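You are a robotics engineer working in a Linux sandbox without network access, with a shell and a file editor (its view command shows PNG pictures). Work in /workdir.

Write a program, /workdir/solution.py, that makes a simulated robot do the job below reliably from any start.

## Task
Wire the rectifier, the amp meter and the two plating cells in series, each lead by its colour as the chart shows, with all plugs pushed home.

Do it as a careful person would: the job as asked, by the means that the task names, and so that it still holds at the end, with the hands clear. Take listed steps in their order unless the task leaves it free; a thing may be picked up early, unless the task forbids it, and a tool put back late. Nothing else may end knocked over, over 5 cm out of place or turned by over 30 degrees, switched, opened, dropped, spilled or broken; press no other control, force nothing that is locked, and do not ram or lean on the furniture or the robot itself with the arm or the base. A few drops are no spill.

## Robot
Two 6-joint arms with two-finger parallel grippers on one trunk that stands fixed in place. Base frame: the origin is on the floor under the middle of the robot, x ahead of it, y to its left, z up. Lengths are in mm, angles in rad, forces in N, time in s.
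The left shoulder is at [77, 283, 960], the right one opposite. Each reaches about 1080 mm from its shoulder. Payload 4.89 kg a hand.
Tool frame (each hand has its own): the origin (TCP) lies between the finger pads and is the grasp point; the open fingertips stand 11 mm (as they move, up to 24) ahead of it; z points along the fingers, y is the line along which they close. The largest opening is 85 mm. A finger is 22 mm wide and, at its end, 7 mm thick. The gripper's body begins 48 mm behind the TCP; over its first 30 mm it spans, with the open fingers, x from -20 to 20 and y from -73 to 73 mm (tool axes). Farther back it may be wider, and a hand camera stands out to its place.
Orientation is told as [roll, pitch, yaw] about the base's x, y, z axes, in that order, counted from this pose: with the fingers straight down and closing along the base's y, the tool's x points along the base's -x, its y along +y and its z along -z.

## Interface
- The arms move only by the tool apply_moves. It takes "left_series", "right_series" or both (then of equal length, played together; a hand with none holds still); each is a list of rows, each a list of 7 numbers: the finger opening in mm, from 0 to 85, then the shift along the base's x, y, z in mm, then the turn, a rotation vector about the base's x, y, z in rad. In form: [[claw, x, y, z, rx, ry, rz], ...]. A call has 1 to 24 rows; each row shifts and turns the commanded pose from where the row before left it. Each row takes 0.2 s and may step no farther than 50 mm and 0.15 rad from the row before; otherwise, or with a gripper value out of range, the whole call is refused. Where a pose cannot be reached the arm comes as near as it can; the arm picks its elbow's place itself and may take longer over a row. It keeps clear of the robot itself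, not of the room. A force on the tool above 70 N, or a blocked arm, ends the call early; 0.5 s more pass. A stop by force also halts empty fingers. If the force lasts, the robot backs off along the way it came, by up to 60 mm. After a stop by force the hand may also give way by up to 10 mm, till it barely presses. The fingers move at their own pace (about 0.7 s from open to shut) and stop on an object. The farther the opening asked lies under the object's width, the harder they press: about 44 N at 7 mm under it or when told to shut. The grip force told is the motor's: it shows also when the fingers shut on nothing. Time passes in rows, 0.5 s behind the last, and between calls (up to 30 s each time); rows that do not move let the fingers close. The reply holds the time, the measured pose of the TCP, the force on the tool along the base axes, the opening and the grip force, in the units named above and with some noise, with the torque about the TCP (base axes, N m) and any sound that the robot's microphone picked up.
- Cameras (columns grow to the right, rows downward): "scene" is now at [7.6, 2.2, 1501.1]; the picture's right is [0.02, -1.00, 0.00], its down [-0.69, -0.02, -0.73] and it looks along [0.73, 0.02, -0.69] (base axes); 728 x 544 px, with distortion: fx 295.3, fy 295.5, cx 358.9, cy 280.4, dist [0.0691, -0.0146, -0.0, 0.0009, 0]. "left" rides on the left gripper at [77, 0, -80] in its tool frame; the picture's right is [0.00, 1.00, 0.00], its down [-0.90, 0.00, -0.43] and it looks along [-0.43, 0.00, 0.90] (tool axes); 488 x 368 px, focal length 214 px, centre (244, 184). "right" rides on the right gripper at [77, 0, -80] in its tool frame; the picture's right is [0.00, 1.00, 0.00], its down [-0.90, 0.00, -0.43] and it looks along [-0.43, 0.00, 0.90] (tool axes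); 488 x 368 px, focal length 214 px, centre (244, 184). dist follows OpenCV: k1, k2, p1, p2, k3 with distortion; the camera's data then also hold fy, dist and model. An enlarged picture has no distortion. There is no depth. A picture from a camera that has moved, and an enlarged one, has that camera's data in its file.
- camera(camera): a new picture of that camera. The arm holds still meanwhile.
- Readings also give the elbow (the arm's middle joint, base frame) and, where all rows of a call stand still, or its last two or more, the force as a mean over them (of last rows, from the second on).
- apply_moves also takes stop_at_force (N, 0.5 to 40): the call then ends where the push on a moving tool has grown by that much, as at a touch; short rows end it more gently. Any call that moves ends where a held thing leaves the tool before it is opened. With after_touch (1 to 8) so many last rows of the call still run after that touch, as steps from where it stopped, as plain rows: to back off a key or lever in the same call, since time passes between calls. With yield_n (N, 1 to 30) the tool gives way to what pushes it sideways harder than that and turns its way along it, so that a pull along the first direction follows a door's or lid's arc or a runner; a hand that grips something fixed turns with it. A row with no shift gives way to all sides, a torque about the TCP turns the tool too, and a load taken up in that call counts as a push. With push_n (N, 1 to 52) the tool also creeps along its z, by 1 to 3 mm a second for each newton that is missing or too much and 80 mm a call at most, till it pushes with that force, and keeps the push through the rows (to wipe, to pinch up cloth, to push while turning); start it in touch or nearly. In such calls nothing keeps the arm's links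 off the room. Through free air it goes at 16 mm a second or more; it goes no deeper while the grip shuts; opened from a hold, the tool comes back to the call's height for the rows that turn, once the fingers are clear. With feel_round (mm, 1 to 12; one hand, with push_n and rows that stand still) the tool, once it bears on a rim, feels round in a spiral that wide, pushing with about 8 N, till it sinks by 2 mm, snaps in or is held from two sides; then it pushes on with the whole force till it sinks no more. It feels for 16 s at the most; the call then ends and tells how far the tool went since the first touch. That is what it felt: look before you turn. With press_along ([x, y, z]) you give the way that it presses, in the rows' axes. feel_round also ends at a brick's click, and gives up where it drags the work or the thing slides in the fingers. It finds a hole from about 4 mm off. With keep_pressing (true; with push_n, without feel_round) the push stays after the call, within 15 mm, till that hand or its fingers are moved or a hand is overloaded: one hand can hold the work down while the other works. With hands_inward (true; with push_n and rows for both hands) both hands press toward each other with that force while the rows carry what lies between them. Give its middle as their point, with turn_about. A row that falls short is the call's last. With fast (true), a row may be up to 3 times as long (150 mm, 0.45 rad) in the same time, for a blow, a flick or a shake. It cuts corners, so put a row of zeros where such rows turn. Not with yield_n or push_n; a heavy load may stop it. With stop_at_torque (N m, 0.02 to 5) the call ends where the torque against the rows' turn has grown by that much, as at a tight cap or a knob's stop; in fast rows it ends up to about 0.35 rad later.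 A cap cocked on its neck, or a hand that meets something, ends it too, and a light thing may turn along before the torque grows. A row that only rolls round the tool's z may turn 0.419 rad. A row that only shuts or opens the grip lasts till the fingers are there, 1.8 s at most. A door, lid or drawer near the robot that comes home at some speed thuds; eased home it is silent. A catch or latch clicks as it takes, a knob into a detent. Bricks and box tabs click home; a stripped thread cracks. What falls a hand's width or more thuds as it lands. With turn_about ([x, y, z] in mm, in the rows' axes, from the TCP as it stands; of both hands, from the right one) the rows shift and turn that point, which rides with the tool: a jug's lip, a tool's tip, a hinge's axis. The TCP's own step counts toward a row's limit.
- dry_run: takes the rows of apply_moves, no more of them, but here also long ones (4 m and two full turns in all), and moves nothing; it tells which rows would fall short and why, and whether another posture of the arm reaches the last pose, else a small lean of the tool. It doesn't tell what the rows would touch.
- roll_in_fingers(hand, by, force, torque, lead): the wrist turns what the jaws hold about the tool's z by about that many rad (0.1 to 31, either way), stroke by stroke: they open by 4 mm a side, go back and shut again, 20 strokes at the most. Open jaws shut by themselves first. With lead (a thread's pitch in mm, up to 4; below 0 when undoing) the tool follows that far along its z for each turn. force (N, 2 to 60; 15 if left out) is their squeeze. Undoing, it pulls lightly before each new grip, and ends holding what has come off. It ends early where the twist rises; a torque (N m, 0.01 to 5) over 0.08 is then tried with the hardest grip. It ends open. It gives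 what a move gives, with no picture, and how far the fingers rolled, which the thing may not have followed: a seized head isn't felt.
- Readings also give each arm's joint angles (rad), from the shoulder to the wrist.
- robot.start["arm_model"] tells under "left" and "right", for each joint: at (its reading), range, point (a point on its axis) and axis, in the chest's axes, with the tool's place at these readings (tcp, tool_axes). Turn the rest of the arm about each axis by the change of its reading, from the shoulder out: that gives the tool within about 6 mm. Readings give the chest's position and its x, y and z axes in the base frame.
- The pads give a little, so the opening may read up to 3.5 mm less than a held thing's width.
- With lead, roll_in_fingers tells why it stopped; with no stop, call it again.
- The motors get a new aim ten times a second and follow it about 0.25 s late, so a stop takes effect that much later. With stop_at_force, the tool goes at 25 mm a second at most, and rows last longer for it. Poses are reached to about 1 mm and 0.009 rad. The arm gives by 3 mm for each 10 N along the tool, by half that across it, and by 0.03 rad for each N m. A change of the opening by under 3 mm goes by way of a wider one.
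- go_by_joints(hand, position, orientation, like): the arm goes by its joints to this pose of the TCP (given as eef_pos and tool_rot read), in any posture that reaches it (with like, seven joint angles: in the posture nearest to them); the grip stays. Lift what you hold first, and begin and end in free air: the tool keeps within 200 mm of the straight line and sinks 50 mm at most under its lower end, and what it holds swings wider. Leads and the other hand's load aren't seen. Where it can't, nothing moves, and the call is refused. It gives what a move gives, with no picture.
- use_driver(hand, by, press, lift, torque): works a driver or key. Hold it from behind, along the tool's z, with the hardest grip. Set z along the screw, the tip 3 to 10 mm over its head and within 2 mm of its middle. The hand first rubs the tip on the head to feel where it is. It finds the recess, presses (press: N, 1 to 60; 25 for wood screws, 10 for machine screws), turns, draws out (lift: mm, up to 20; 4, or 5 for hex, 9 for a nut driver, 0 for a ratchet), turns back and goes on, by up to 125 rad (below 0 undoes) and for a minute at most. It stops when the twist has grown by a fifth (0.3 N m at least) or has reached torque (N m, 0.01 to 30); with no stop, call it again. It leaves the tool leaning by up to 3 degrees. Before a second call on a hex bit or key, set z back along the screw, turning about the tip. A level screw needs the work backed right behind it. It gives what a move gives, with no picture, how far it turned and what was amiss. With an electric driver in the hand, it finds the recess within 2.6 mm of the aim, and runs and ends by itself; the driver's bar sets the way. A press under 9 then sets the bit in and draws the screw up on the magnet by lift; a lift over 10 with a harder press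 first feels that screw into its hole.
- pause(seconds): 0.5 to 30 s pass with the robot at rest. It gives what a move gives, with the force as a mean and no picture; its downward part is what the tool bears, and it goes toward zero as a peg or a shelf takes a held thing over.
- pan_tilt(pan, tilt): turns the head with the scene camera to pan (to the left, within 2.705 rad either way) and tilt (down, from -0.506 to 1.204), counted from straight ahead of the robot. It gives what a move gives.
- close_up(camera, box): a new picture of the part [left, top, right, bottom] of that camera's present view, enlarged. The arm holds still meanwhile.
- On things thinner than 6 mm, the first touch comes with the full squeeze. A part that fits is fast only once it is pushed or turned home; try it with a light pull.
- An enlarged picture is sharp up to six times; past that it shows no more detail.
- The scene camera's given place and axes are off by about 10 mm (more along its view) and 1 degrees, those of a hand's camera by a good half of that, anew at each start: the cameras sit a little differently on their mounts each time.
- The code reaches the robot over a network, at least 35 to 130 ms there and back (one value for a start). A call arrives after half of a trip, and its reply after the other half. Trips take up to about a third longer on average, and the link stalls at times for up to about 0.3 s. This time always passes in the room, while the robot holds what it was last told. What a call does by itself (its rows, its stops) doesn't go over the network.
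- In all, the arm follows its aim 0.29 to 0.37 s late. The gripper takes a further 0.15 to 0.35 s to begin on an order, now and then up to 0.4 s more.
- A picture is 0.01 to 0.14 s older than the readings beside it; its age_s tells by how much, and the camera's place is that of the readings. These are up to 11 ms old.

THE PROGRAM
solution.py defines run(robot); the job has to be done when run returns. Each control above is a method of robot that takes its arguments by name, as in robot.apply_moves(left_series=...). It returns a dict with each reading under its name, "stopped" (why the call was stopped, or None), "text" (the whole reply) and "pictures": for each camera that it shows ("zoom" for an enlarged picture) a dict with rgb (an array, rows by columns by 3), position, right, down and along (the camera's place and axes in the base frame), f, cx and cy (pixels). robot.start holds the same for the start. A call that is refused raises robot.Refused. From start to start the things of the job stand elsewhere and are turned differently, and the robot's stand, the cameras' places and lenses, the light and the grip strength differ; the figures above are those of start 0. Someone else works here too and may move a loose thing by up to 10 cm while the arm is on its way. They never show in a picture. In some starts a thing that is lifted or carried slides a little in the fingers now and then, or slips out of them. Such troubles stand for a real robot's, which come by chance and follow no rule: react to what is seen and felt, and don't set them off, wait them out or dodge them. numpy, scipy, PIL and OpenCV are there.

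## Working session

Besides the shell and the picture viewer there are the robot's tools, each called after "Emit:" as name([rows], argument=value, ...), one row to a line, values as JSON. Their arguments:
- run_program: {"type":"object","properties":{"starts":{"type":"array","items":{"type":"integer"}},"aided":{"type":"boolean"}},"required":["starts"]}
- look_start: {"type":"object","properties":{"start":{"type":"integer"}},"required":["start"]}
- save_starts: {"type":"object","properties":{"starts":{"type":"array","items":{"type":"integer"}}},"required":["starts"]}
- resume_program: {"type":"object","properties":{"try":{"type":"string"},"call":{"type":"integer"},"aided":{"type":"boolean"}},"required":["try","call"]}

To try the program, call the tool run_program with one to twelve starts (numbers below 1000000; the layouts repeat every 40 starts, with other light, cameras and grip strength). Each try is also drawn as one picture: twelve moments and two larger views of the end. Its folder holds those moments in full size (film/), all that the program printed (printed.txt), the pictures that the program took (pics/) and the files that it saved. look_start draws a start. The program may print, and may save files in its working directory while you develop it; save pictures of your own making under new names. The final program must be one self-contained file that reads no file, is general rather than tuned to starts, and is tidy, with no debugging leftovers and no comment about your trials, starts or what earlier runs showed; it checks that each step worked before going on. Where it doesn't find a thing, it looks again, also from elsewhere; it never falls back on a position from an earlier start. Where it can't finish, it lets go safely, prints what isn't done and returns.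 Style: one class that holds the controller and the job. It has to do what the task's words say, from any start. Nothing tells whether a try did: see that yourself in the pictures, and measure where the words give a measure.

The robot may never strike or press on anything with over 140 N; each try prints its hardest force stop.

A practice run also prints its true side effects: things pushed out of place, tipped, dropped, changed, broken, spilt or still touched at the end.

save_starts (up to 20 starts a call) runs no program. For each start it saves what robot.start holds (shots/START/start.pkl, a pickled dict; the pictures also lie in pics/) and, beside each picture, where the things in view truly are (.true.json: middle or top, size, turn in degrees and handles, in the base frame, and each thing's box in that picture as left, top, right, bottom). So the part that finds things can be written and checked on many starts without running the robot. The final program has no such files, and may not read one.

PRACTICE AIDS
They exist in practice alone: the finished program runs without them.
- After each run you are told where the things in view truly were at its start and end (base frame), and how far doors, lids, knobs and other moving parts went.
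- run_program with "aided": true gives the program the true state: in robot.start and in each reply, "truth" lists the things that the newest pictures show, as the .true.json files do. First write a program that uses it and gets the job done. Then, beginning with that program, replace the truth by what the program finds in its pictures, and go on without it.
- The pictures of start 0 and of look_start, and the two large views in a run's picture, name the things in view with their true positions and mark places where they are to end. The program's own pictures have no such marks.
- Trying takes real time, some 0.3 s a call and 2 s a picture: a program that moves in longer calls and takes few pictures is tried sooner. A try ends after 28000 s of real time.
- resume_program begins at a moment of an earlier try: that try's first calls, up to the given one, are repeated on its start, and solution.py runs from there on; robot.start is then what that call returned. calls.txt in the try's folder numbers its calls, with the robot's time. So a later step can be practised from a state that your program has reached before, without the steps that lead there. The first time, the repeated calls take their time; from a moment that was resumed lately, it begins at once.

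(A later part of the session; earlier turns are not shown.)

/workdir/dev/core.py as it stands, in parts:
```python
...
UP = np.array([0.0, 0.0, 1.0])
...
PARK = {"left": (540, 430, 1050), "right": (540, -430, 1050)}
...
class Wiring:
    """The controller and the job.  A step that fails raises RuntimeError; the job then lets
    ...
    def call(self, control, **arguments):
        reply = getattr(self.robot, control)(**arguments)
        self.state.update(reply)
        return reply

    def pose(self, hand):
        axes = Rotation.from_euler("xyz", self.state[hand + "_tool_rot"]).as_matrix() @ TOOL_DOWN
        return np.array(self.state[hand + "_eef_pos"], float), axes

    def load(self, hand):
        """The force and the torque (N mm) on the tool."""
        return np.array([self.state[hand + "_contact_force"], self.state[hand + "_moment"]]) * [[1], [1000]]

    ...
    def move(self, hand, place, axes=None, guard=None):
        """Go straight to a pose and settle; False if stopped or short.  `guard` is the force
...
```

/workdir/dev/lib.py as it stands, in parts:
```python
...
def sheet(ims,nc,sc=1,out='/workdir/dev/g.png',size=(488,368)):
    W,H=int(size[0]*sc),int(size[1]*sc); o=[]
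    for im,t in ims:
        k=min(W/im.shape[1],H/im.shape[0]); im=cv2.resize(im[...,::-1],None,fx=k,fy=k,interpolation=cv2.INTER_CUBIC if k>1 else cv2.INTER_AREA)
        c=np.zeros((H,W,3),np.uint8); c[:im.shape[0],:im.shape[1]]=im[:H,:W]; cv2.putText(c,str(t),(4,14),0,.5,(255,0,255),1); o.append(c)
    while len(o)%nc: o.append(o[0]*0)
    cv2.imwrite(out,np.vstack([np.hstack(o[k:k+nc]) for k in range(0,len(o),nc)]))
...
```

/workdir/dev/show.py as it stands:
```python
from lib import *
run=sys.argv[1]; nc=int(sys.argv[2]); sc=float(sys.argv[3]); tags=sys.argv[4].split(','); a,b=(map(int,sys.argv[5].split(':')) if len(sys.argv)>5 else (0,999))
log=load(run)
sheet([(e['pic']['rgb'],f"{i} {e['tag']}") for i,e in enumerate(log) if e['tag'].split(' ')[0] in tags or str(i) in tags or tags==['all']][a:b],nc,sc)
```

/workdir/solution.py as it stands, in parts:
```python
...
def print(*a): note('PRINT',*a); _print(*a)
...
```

```bash
cd /workdir; grep -v '^    d' runs/015_start52/trace.txt | cut -c1-200 | sed -n 8,24p; echo; grep -v '^    d' runs/015_start41/trace.txt | cut -c1-200 | sed -n 20,52p; cd dev; python show.py ../runs/015_start41 4 .95 35,41,42,43,46,47,48,51,52,53,56,57,58,59,62,63
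```

```text
serve ('copper cell', -1) blue call 93 pic 21 (array([ 815., -236.,  747.]), array([-29.,   0.,  -3.]), {'opening': 28.0, 'fit': True, 'way': 0, 'cost': 0.0}, -2)
  reach way 0 open 28.0 hanging 293
  held blue gap 12.0 at [-0.63 -1.11 23.04] ang [0.1 1.  2.4] q 0.90
  call 122 heard: snap
  seated blue gap 0.1
survey pic 27 [('red', 0.9), ('red', 0.9), ('yel', 0.9), ('yel', 0.87), ('blu', 0.83), ('bla', 0.91)] seated 2
serve ('nickel cell', 1) blue call 140 pic 28 (array([ 807., -364.,  747.]), array([-18.,   0.,   8.]), {'opening': 20.0, 'fit': False, 'way': 11, 'cost': 18.0}, -80)
  reach way 11 open 28.0 hanging 392
  call 150 heard: thud
survey pic 32 [('red', 0.9), ('red', 0.9), ('yel', 0.9), ('yel', 0.88), ('blu', 0.85), ('bla', 0.91)] seated 2
serve ('nickel cell', 1) blue call 168 pic 33 (array([ 777., -357.,  748.]), array([-30.,   0.,  22.]), {'opening': 20.0, 'fit': True, 'way': 0, 'cost': 1.0}, -85)
  reach way 0 open 20.0 hanging 392
  held blue gap 12.3 at [-0.29 -0.82 22.25] ang [-0.3 -0.1 -0.9] q 0.80
  call 202 heard: snap
  seated blue gap 0.1
survey pic 39 [('red', 0.9), ('red', 0.9), ('yel', 0.91), ('yel', 0.88), ('bla', 0.9)] seated 3
serve ('rectifier', -1) red call 221 pic 40 (array([736., 128., 747.]), array([28.,  0., -6.]), {'opening': 28.0, 'fit': True, 'way': 0, 'cost': 0.0}, 3)

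serve ('amp meter', -1) yellow call 196 pic 35 (array([707.,   7., 746.]), array([-2.,  0., -7.]), {'opening': 28.0, 'fit': True, 'way': 0, 'cost': 0.0}, 4)
  reach way 0 open 28.0 hanging 64
  held yellow gap 12.1 at [-2.38  0.01 26.  ] ang [-0.3  3.8  1.1] q 0.86
  call 233 heard: snap
  seated yellow gap -0.3
survey pic 41 [('red', 0.9), ('red', 0.88), ('yel', 0.77), ('bla', 0.9)] seated 4
serve ('copper cell', 1) yellow call 252 pic 42 (array([ 759., -177.,  747.]), array([-46.,   0.,  19.]), {'opening': 28.0, 'fit': True, 'way': 0, 'cost': 0.0}, -97)
  reach way 0 open 28.0 hanging 29
  UNDER aside [0. 0. 0.] call 261 pic 43
  STOP call 266 ['play', 'move', 'carry', 'pick', 'serve'] stopped in row 2 (right hand): the force on the tool changed by as much as was asked; the 
PRINT yellow lead at the copper cell: the plug or its lead was held back
  STOP call 269 ['play', 'move', 'lay_down', 'let_go', 'serve'] stopped in row 3 (right hand): the force on the tool changed by as much as was asked; the 
  seated blue gap 0.3
survey pic 46 [('red', 0.9), ('red', 0.89), ('yel', 0.76), ('bla', 0.9)] seated 4
serve ('copper cell', 1) yellow call 282 pic 47 (array([ 762., -174.,  747.]), array([-43.,   0.,  16.]), {'opening': 28.0, 'fit': True, 'way': 1, 'cost': 3.0}, -82)
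  reach way 1 open 28.0 hanging 34
  UNDER aside [0. 0. 0.] call 292 pic 48
  STOP call 298 ['play', 'move', 'carry', 'see_box', 'insert'] stopped in row 2 (right hand): the force on the tool changed by as much as was asked; the 
PRINT yellow lead at the copper cell: the plug or its lead was held back
  seated blue gap 0.7
survey pic 51 [('red', 0.9), ('red', 0.89), ('yel', 0.86), ('bla', 0.91)] seated 4
serve ('copper cell', 1) yellow call 316 pic 52 (array([815.,   3., 748.]), array([104.,  -0., -26.]), {'opening': 28.0, 'fit': False, 'way': 29, 'cost': 23.400000000000002}, -50)
  reach way 29 open 28.0 hanging 155
  STOP call 325 ['play', 'move', 'pick', 'serve', 'serve'] stopped in row 2 (right hand): the force on the tool changed by as much as was asked; the 
PRINT yellow lead at the copper cell: a finger came down on something beside the plug
  seated blue gap 0.8
survey pic 56 [('red', 0.9), ('red', 0.89), ('yel', 0.86), ('bla', 0.9)] seated 4
serve ('copper cell', 1) yellow call 335 pic 57 (array([815.,   3., 748.]), array([103.,   0., -25.]), {'opening': 28.0, 'fit': False, 'way': 29, 'cost': 35.400000000000006}, -26)
  reach way 29 open 28.0 hanging 155
  REACH 354 ['move', 'withdraw', 'rise'] row 3 (row 3: joint 3 at its end (1 is at the shoulder); short by 37.0 mm and 0.0 rad)
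  REACH 355 ['move', 'withdraw', 'rise'] row 1 (row 1: joint 3 at its end (1 is at the shoulder); short by 24.0 mm and 0.0 rad)
  REACH 359 ['move', 'withdraw', 'rise'] row 3 (row 3: joint 3 at its end (1 is at the shoulder); short by 18.0 mm and 0.0 rad)
  REACH 360 ['move', 'withdraw', 'rise'] row 1 (row 1: joint 3 at its end (1 is at the shoulder); short by 21.0 mm and 0.0 rad)
```

View /workdir/dev/g.png

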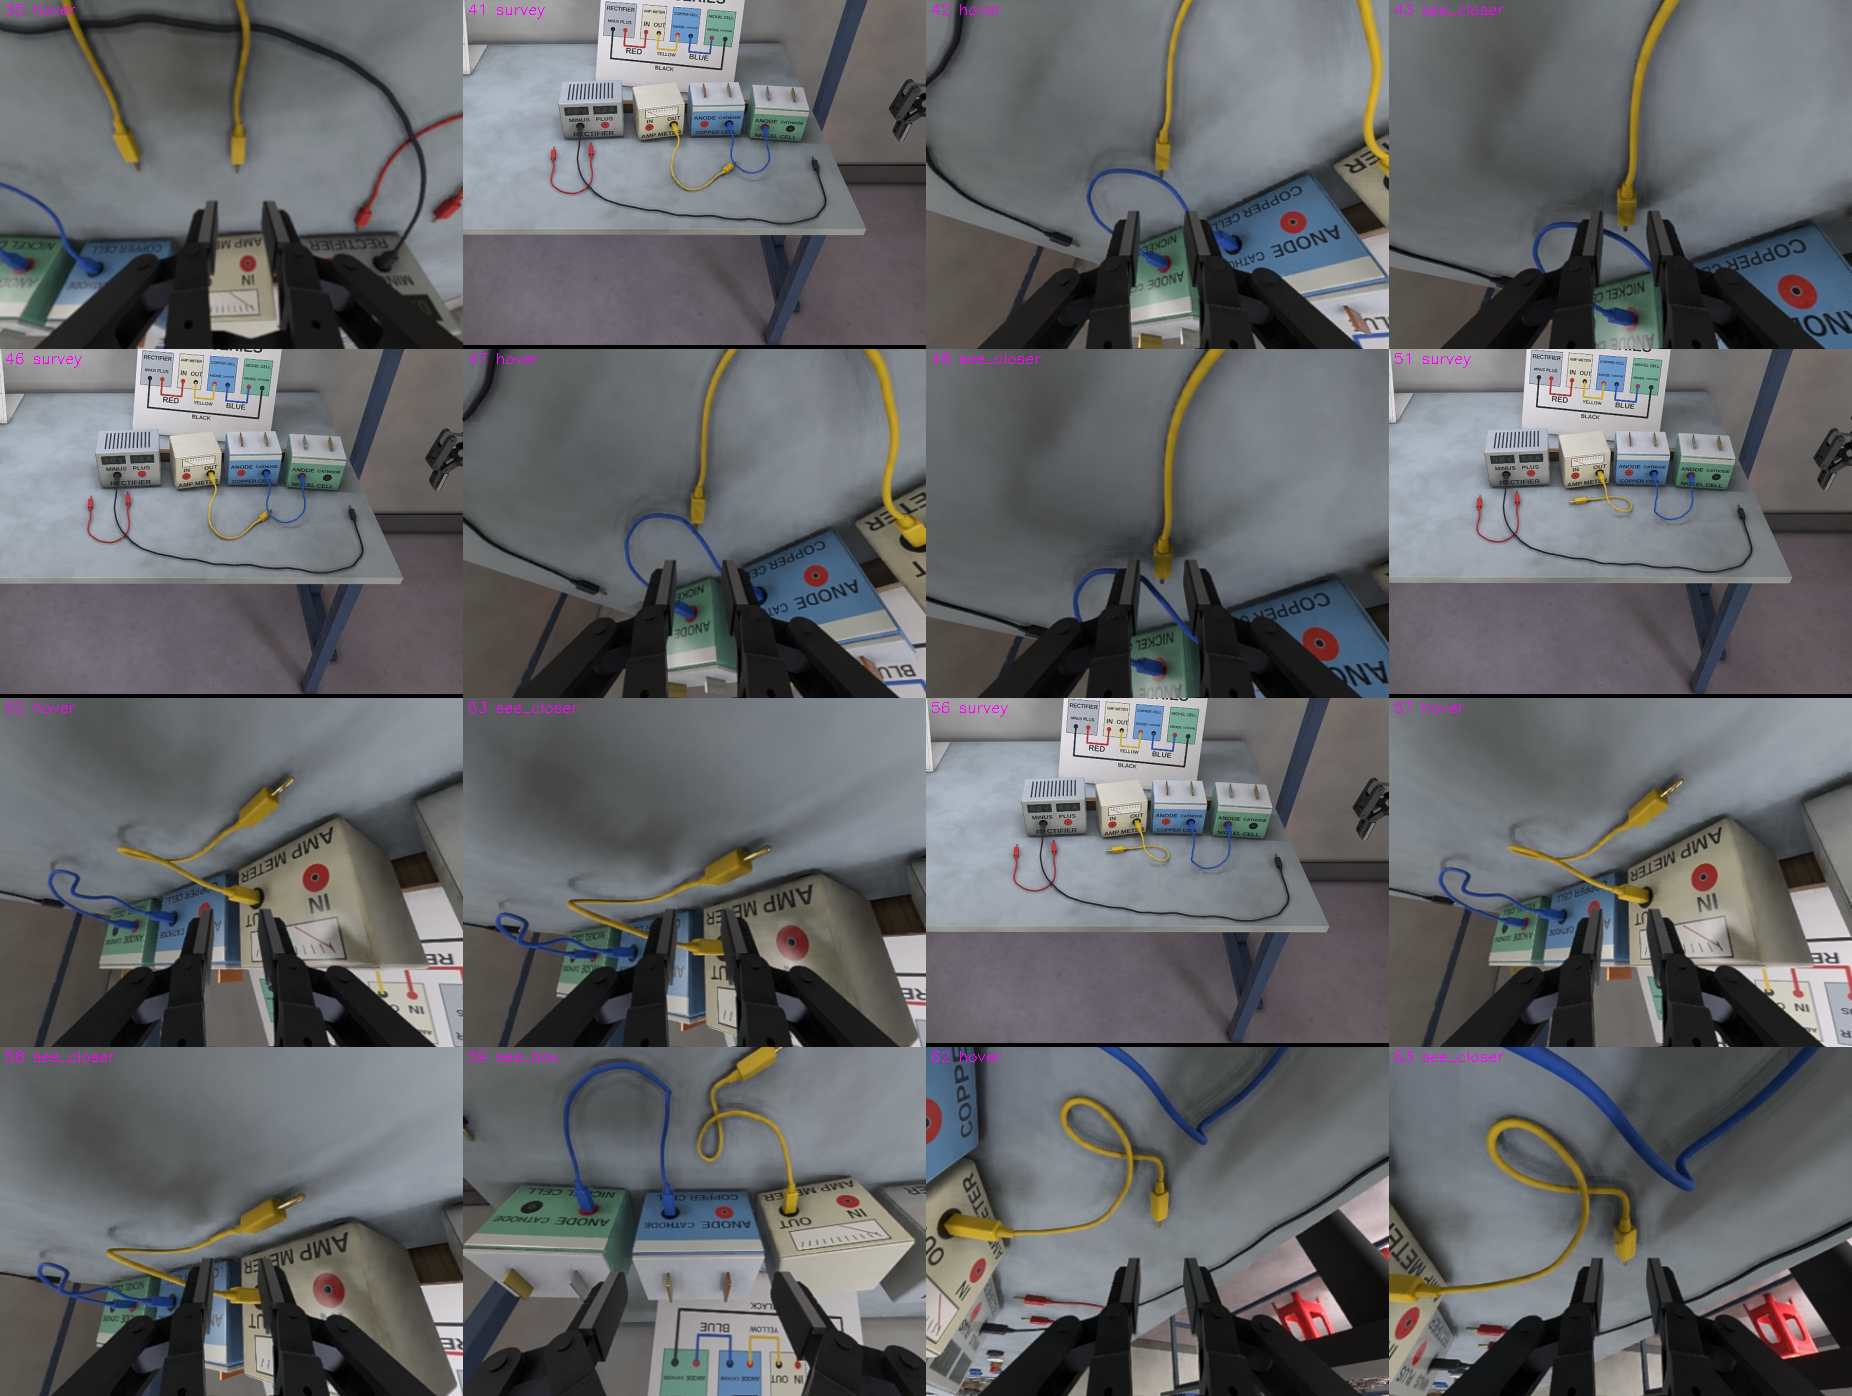

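```bash
cd /workdir; sed -n 141,160p runs/015_start52/calls.txt | tr '\n' ';'; echo; sed -n 255,270p runs/015_start41/calls.txt | tr '\n' ';'; cat > dev/t_lift.py <<'E'

def run(robot):
    w=Wiring.__new__(Wiring); w.robot=robot; w.state=dict(robot.start); h='right'
    w.opening={k:float(w.state[k+'_finger_gap']) for k in PARK}; w.opening[h]=0.
    pics=[]
    def say(t):
        w.call('pause',seconds=.5); print(t,w.pose(h)[0].round(),w.load(h)[0],w.state[h+'_finger_gap'])
        pics.append(w.call('camera',camera=h)['pictures'][h]['rgb'])
    say('start')
    for k in range(3):
        w.move(h,w.pose(h)[0]+13*UP,guard=6); say('up')
    cv2.imwrite('sheet.png',np.hstack(pics)[...,::-1])
E
cat dev/core.py dev/t_lift.py > solution.py
```

```text
141 233.8 s apply_moves;142 235.0 s apply_moves;143 239.0 s apply_moves;144 240.2 s apply_moves;145 240.3 s camera;146 243.2 s apply_moves;147 243.3 s camera;148 244.8 s apply_moves;149 246.3 s apply_moves;150 247.8 s apply_moves;151 250.4 s apply_moves;152 252.2 s apply_moves;153 254.7 s apply_moves;154 258.1 s apply_moves;155 259.3 s apply_moves;156 260.9 s apply_moves;157 266.3 s apply_moves;158 267.5 s apply_moves;159 269.2 s apply_moves;160 276.2 s apply_moves;
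255 406.2 s apply_moves;256 406.3 s camera;257 407.9 s apply_moves;258 409.1 s apply_moves;259 412.0 s apply_moves;260 413.1 s apply_moves;261 414.5 s apply_moves;262 414.6 s camera;263 415.7 s apply_moves;264 417.1 s apply_moves;265 418.6 s apply_moves;266 420.0 s apply_moves;267 422.9 s apply_moves;268 423.9 s apply_moves;269 427.1 s apply_moves;270 428.3 s apply_moves;
```

Emit:
resume_program(try="015_start41", call=265)

```text
start 41: the program ran to its end; ended at 427 s after 11 calls; force stops 0; side effects: cells yellow lead b is still touched; cells blue lead is still touched; picture: runs/016_start41/film.png
truly, at the start (base frame, mm): red lead middle [731.0, 200.0, 743.0]; red plug middle [812.0, 259.0, 746.0], turned -84.0 degrees; red plug middle [827.0, 165.0, 746.0], turned -82.0 degrees; yellow lead middle [620.0, -38.0, 746.0]; yellow plug middle [712.0, 7.0, 746.0], turned -92.0 degrees; yellow plug middle [707.0, -89.0, 746.0], turned -92.0 degrees; blue lead middle [673.0, -258.0, 743.0]; blue plug middle [747.0, -188.0, 746.0], turned -74.0 degrees; blue plug middle [772.0, -280.0, 746.0], turned -74.0 degrees; black lead middle [643.0, -87.0, 743.0]; black plug middle [803.0, 206.0, 746.0], turned -91.0 degrees; black plug middle [774.0, -393.0, 746.0], turned -93.0 degrees; rectifier middle [928.0, 165.0, 799.0], turned -86.0 degrees
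truly, at the end (base frame, mm): red lead middle [731.0, 200.0, 743.0]; red plug middle [812.0, 259.0, 746.0], turned -84.0 degrees; red plug middle [827.0, 165.0, 746.0], turned -82.0 degrees; yellow lead middle [746.0, -77.0, 767.0]; yellow plug middle [870.0, -50.0, 785.0], turned -80.0 degrees; yellow plug middle [763.0, -178.0, 777.0], turned -136.0 degrees; blue lead middle [781.0, -227.0, 777.0]; blue plug middle [873.0, -192.0, 785.0], turned -89.0 degrees; blue plug middle [858.0, -281.0, 785.0], turned -95.0 degrees; black lead middle [662.0, -91.0, 747.0]; black plug middle [864.0, 193.0, 785.0], turned -86.0 degrees; black plug middle [774.0, -393.0, 746.0], turned -93.0 degrees; copper cell middle [934.0, -159.0, 801.0], turned -89.0 degrees; nickel cell middle [917.0, -319.0, 801.0], turned -96.0 degrees; amp meter middle [925.0, -7.0, 794.0], turned -79.0 degrees; rectifier middle [928.0, 165.0, 799.0], turned -86.0 degrees
start [ 756. -171.  767.] [0.4 0.1 0.1] 12.0
up [ 755. -171.  772.] [ 0.  -0.6  0.1] 12.5
up [ 756. -171.  786.] [-0.7 -0.6 -1.1] 12.5
up [ 755. -170.  798.] [-0.3 -0.2 -0.5] 12.5
```

View /workdir/runs/016_start41/sheet.png

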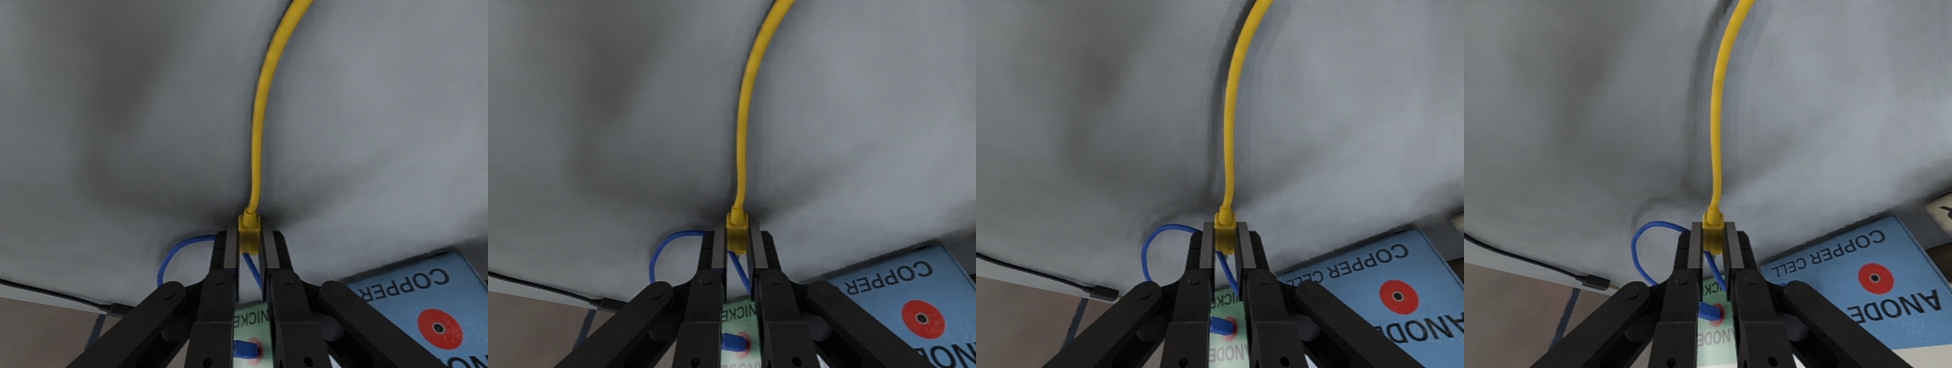

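```bash
cd /workdir/dev; python show.py ../runs/015_start52 4 .95 28,29,30,33; cp g.png m0.png;  python show.py ../runs/015_start47 4 .95 search,hover 7:23; grep -n 'serve\|survey\|PRINT' ../runs/015_start47/trace.txt | cut -c1-190 | tail -22
```

```text
87:survey pic 44 [('red', 0.85), ('red', 0.84), ('yel', 0.8)] seated 4
88:serve ('amp meter', -1) yellow call 222 pic 45 (array([819., 107., 746.]), array([12.,  0., -4.]), {'opening': 28.0, 'fit': True, 'way': 0, 'cost': 0.0}, -99)
112:survey pic 52 [('red', 0.85), ('red', 0.84)] seated 5
113:serve ('rectifier', -1) red call 272 pic 53 (array([730., 298., 746.]), array([28.,  0.,  0.]), {'opening': 28.0, 'fit': True, 'way': 0, 'cost': 0.0}, 3)
134:survey pic 60 [('red', 0.85)] seated 6
135:serve ('amp meter', 1) red call 323 pic 61 (array([818., 186., 747.]), array([-15.,   0.,   9.]), {'opening': 28.0, 'fit': True, 'way': 0, 'cost': 0.0}, -99)
162:survey pic 68 [] seated 7
163:PRINT search
165:serve ('nickel cell', -1) black call 393 pic 76 (array([802.,   6., 746.]), array([-146.,   -0.,  -14.]), {'opening': 28.0, 'fit': False, 'way': 22, 'cost': 14.0}, 21)
166:PRINT black lead at the nickel cell: no room for the hand at the black plug
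168:survey pic 80 [] seated 7
169:PRINT search
171:serve ('nickel cell', -1) black call 414 pic 85 (array([ 774., -130.,  746.]), array([-5.,  0.,  3.]), {'opening': 28.0, 'fit': True, 'way': 0, 'cost': 0.0}, 18)
172:PRINT black lead at the nickel cell: the black plug is not where it was seen
174:survey pic 89 [] seated 7
175:PRINT search
177:serve ('nickel cell', -1) black call 443 pic 97 (array([ 772., -131.,  747.]), array([-5.,  0., 34.]), {'opening': 28.0, 'fit': True, 'way': 0, 'cost': 0.0}, 30)
178:PRINT black lead at the nickel cell: the black plug is not where it was seen
180:survey pic 101 [] seated 7
181:PRINT search
183:serve ('nickel cell', -1) black call 473 pic 109 (array([ 772., -131.,  747.]), array([-5.,  0., 34.]), {'opening': 28.0, 'fit': True, 'way': 0, 'cost': 0.0}, 42)
214:PRINT All plugs are home.
```

```bash
cd /workdir/dev; cat > x.py <<'E'
from lib import *
ims=[]
for run,idx in (('015_start52',(28,29,32,33)),('015_start47',(68,75,84,85,96,97,109,110))):
    log=load('../runs/'+run)
    ims+=[(log[i]['pic']['rgb'],f"{run[-2:]} {i} {log[i]['tag']}") for i in idx]
log=load('../runs/015_start58'); idx=[i for i,e in enumerate(log) if e['tag']=='hover' and e['colour']=='black'][-3:]
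ims+=[(log[i]['pic']['rgb'],f"58 {i} {log[i]['tag']}") for i in [idx[0]-1]+idx]
sheet(ims,4,.95)
E
python x.py; grep -n 'serve\|survey\|PRINT' ../runs/015_start58/trace.txt | cut -c1-190 | tail -12
```

```text
135:PRINT black lead at the nickel cell: the black plug is not where it was seen
137:survey pic 64 [('bla', 0.8), ('bla', 0.77)] seated 6
138:serve ('rectifier', 1) black call 333 pic 65 (array([902., 336., 748.]), array([ -7.,   0., -29.]), {'opening': 28.0, 'fit': False, 'way': 11, 'cost': 17.0}, 22)
141:survey pic 70 [('bla', 0.87), ('bla', 0.75)] seated 6
142:serve ('rectifier', 1) black call 357 pic 71 (array([771., 254., 746.]), array([-19.,   0.,  -2.]), {'opening': 28.0, 'fit': True, 'way': 0, 'cost': 0.0}, 17)
162:survey pic 78 [('bla', 0.72)] seated 7
163:serve ('nickel cell', -1) black call 403 pic 79 (array([ 902., -665.,  747.]), array([-34.,   0.,  10.]), {'opening': 28.0, 'fit': True, 'way': 0, 'cost': 0.0}, 22)
164:PRINT black lead at the nickel cell: the black plug is not where it was seen
166:survey pic 83 [] seated 7
167:PRINT search
169:serve ('nickel cell', -1) black call 423 pic 87 (array([ 815., -255.,  746.]), array([-9.,  0., -2.]), {'opening': 28.0, 'fit': True, 'way': 0, 'cost': 0.0}, 29)
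199:PRINT All plugs are home.
```

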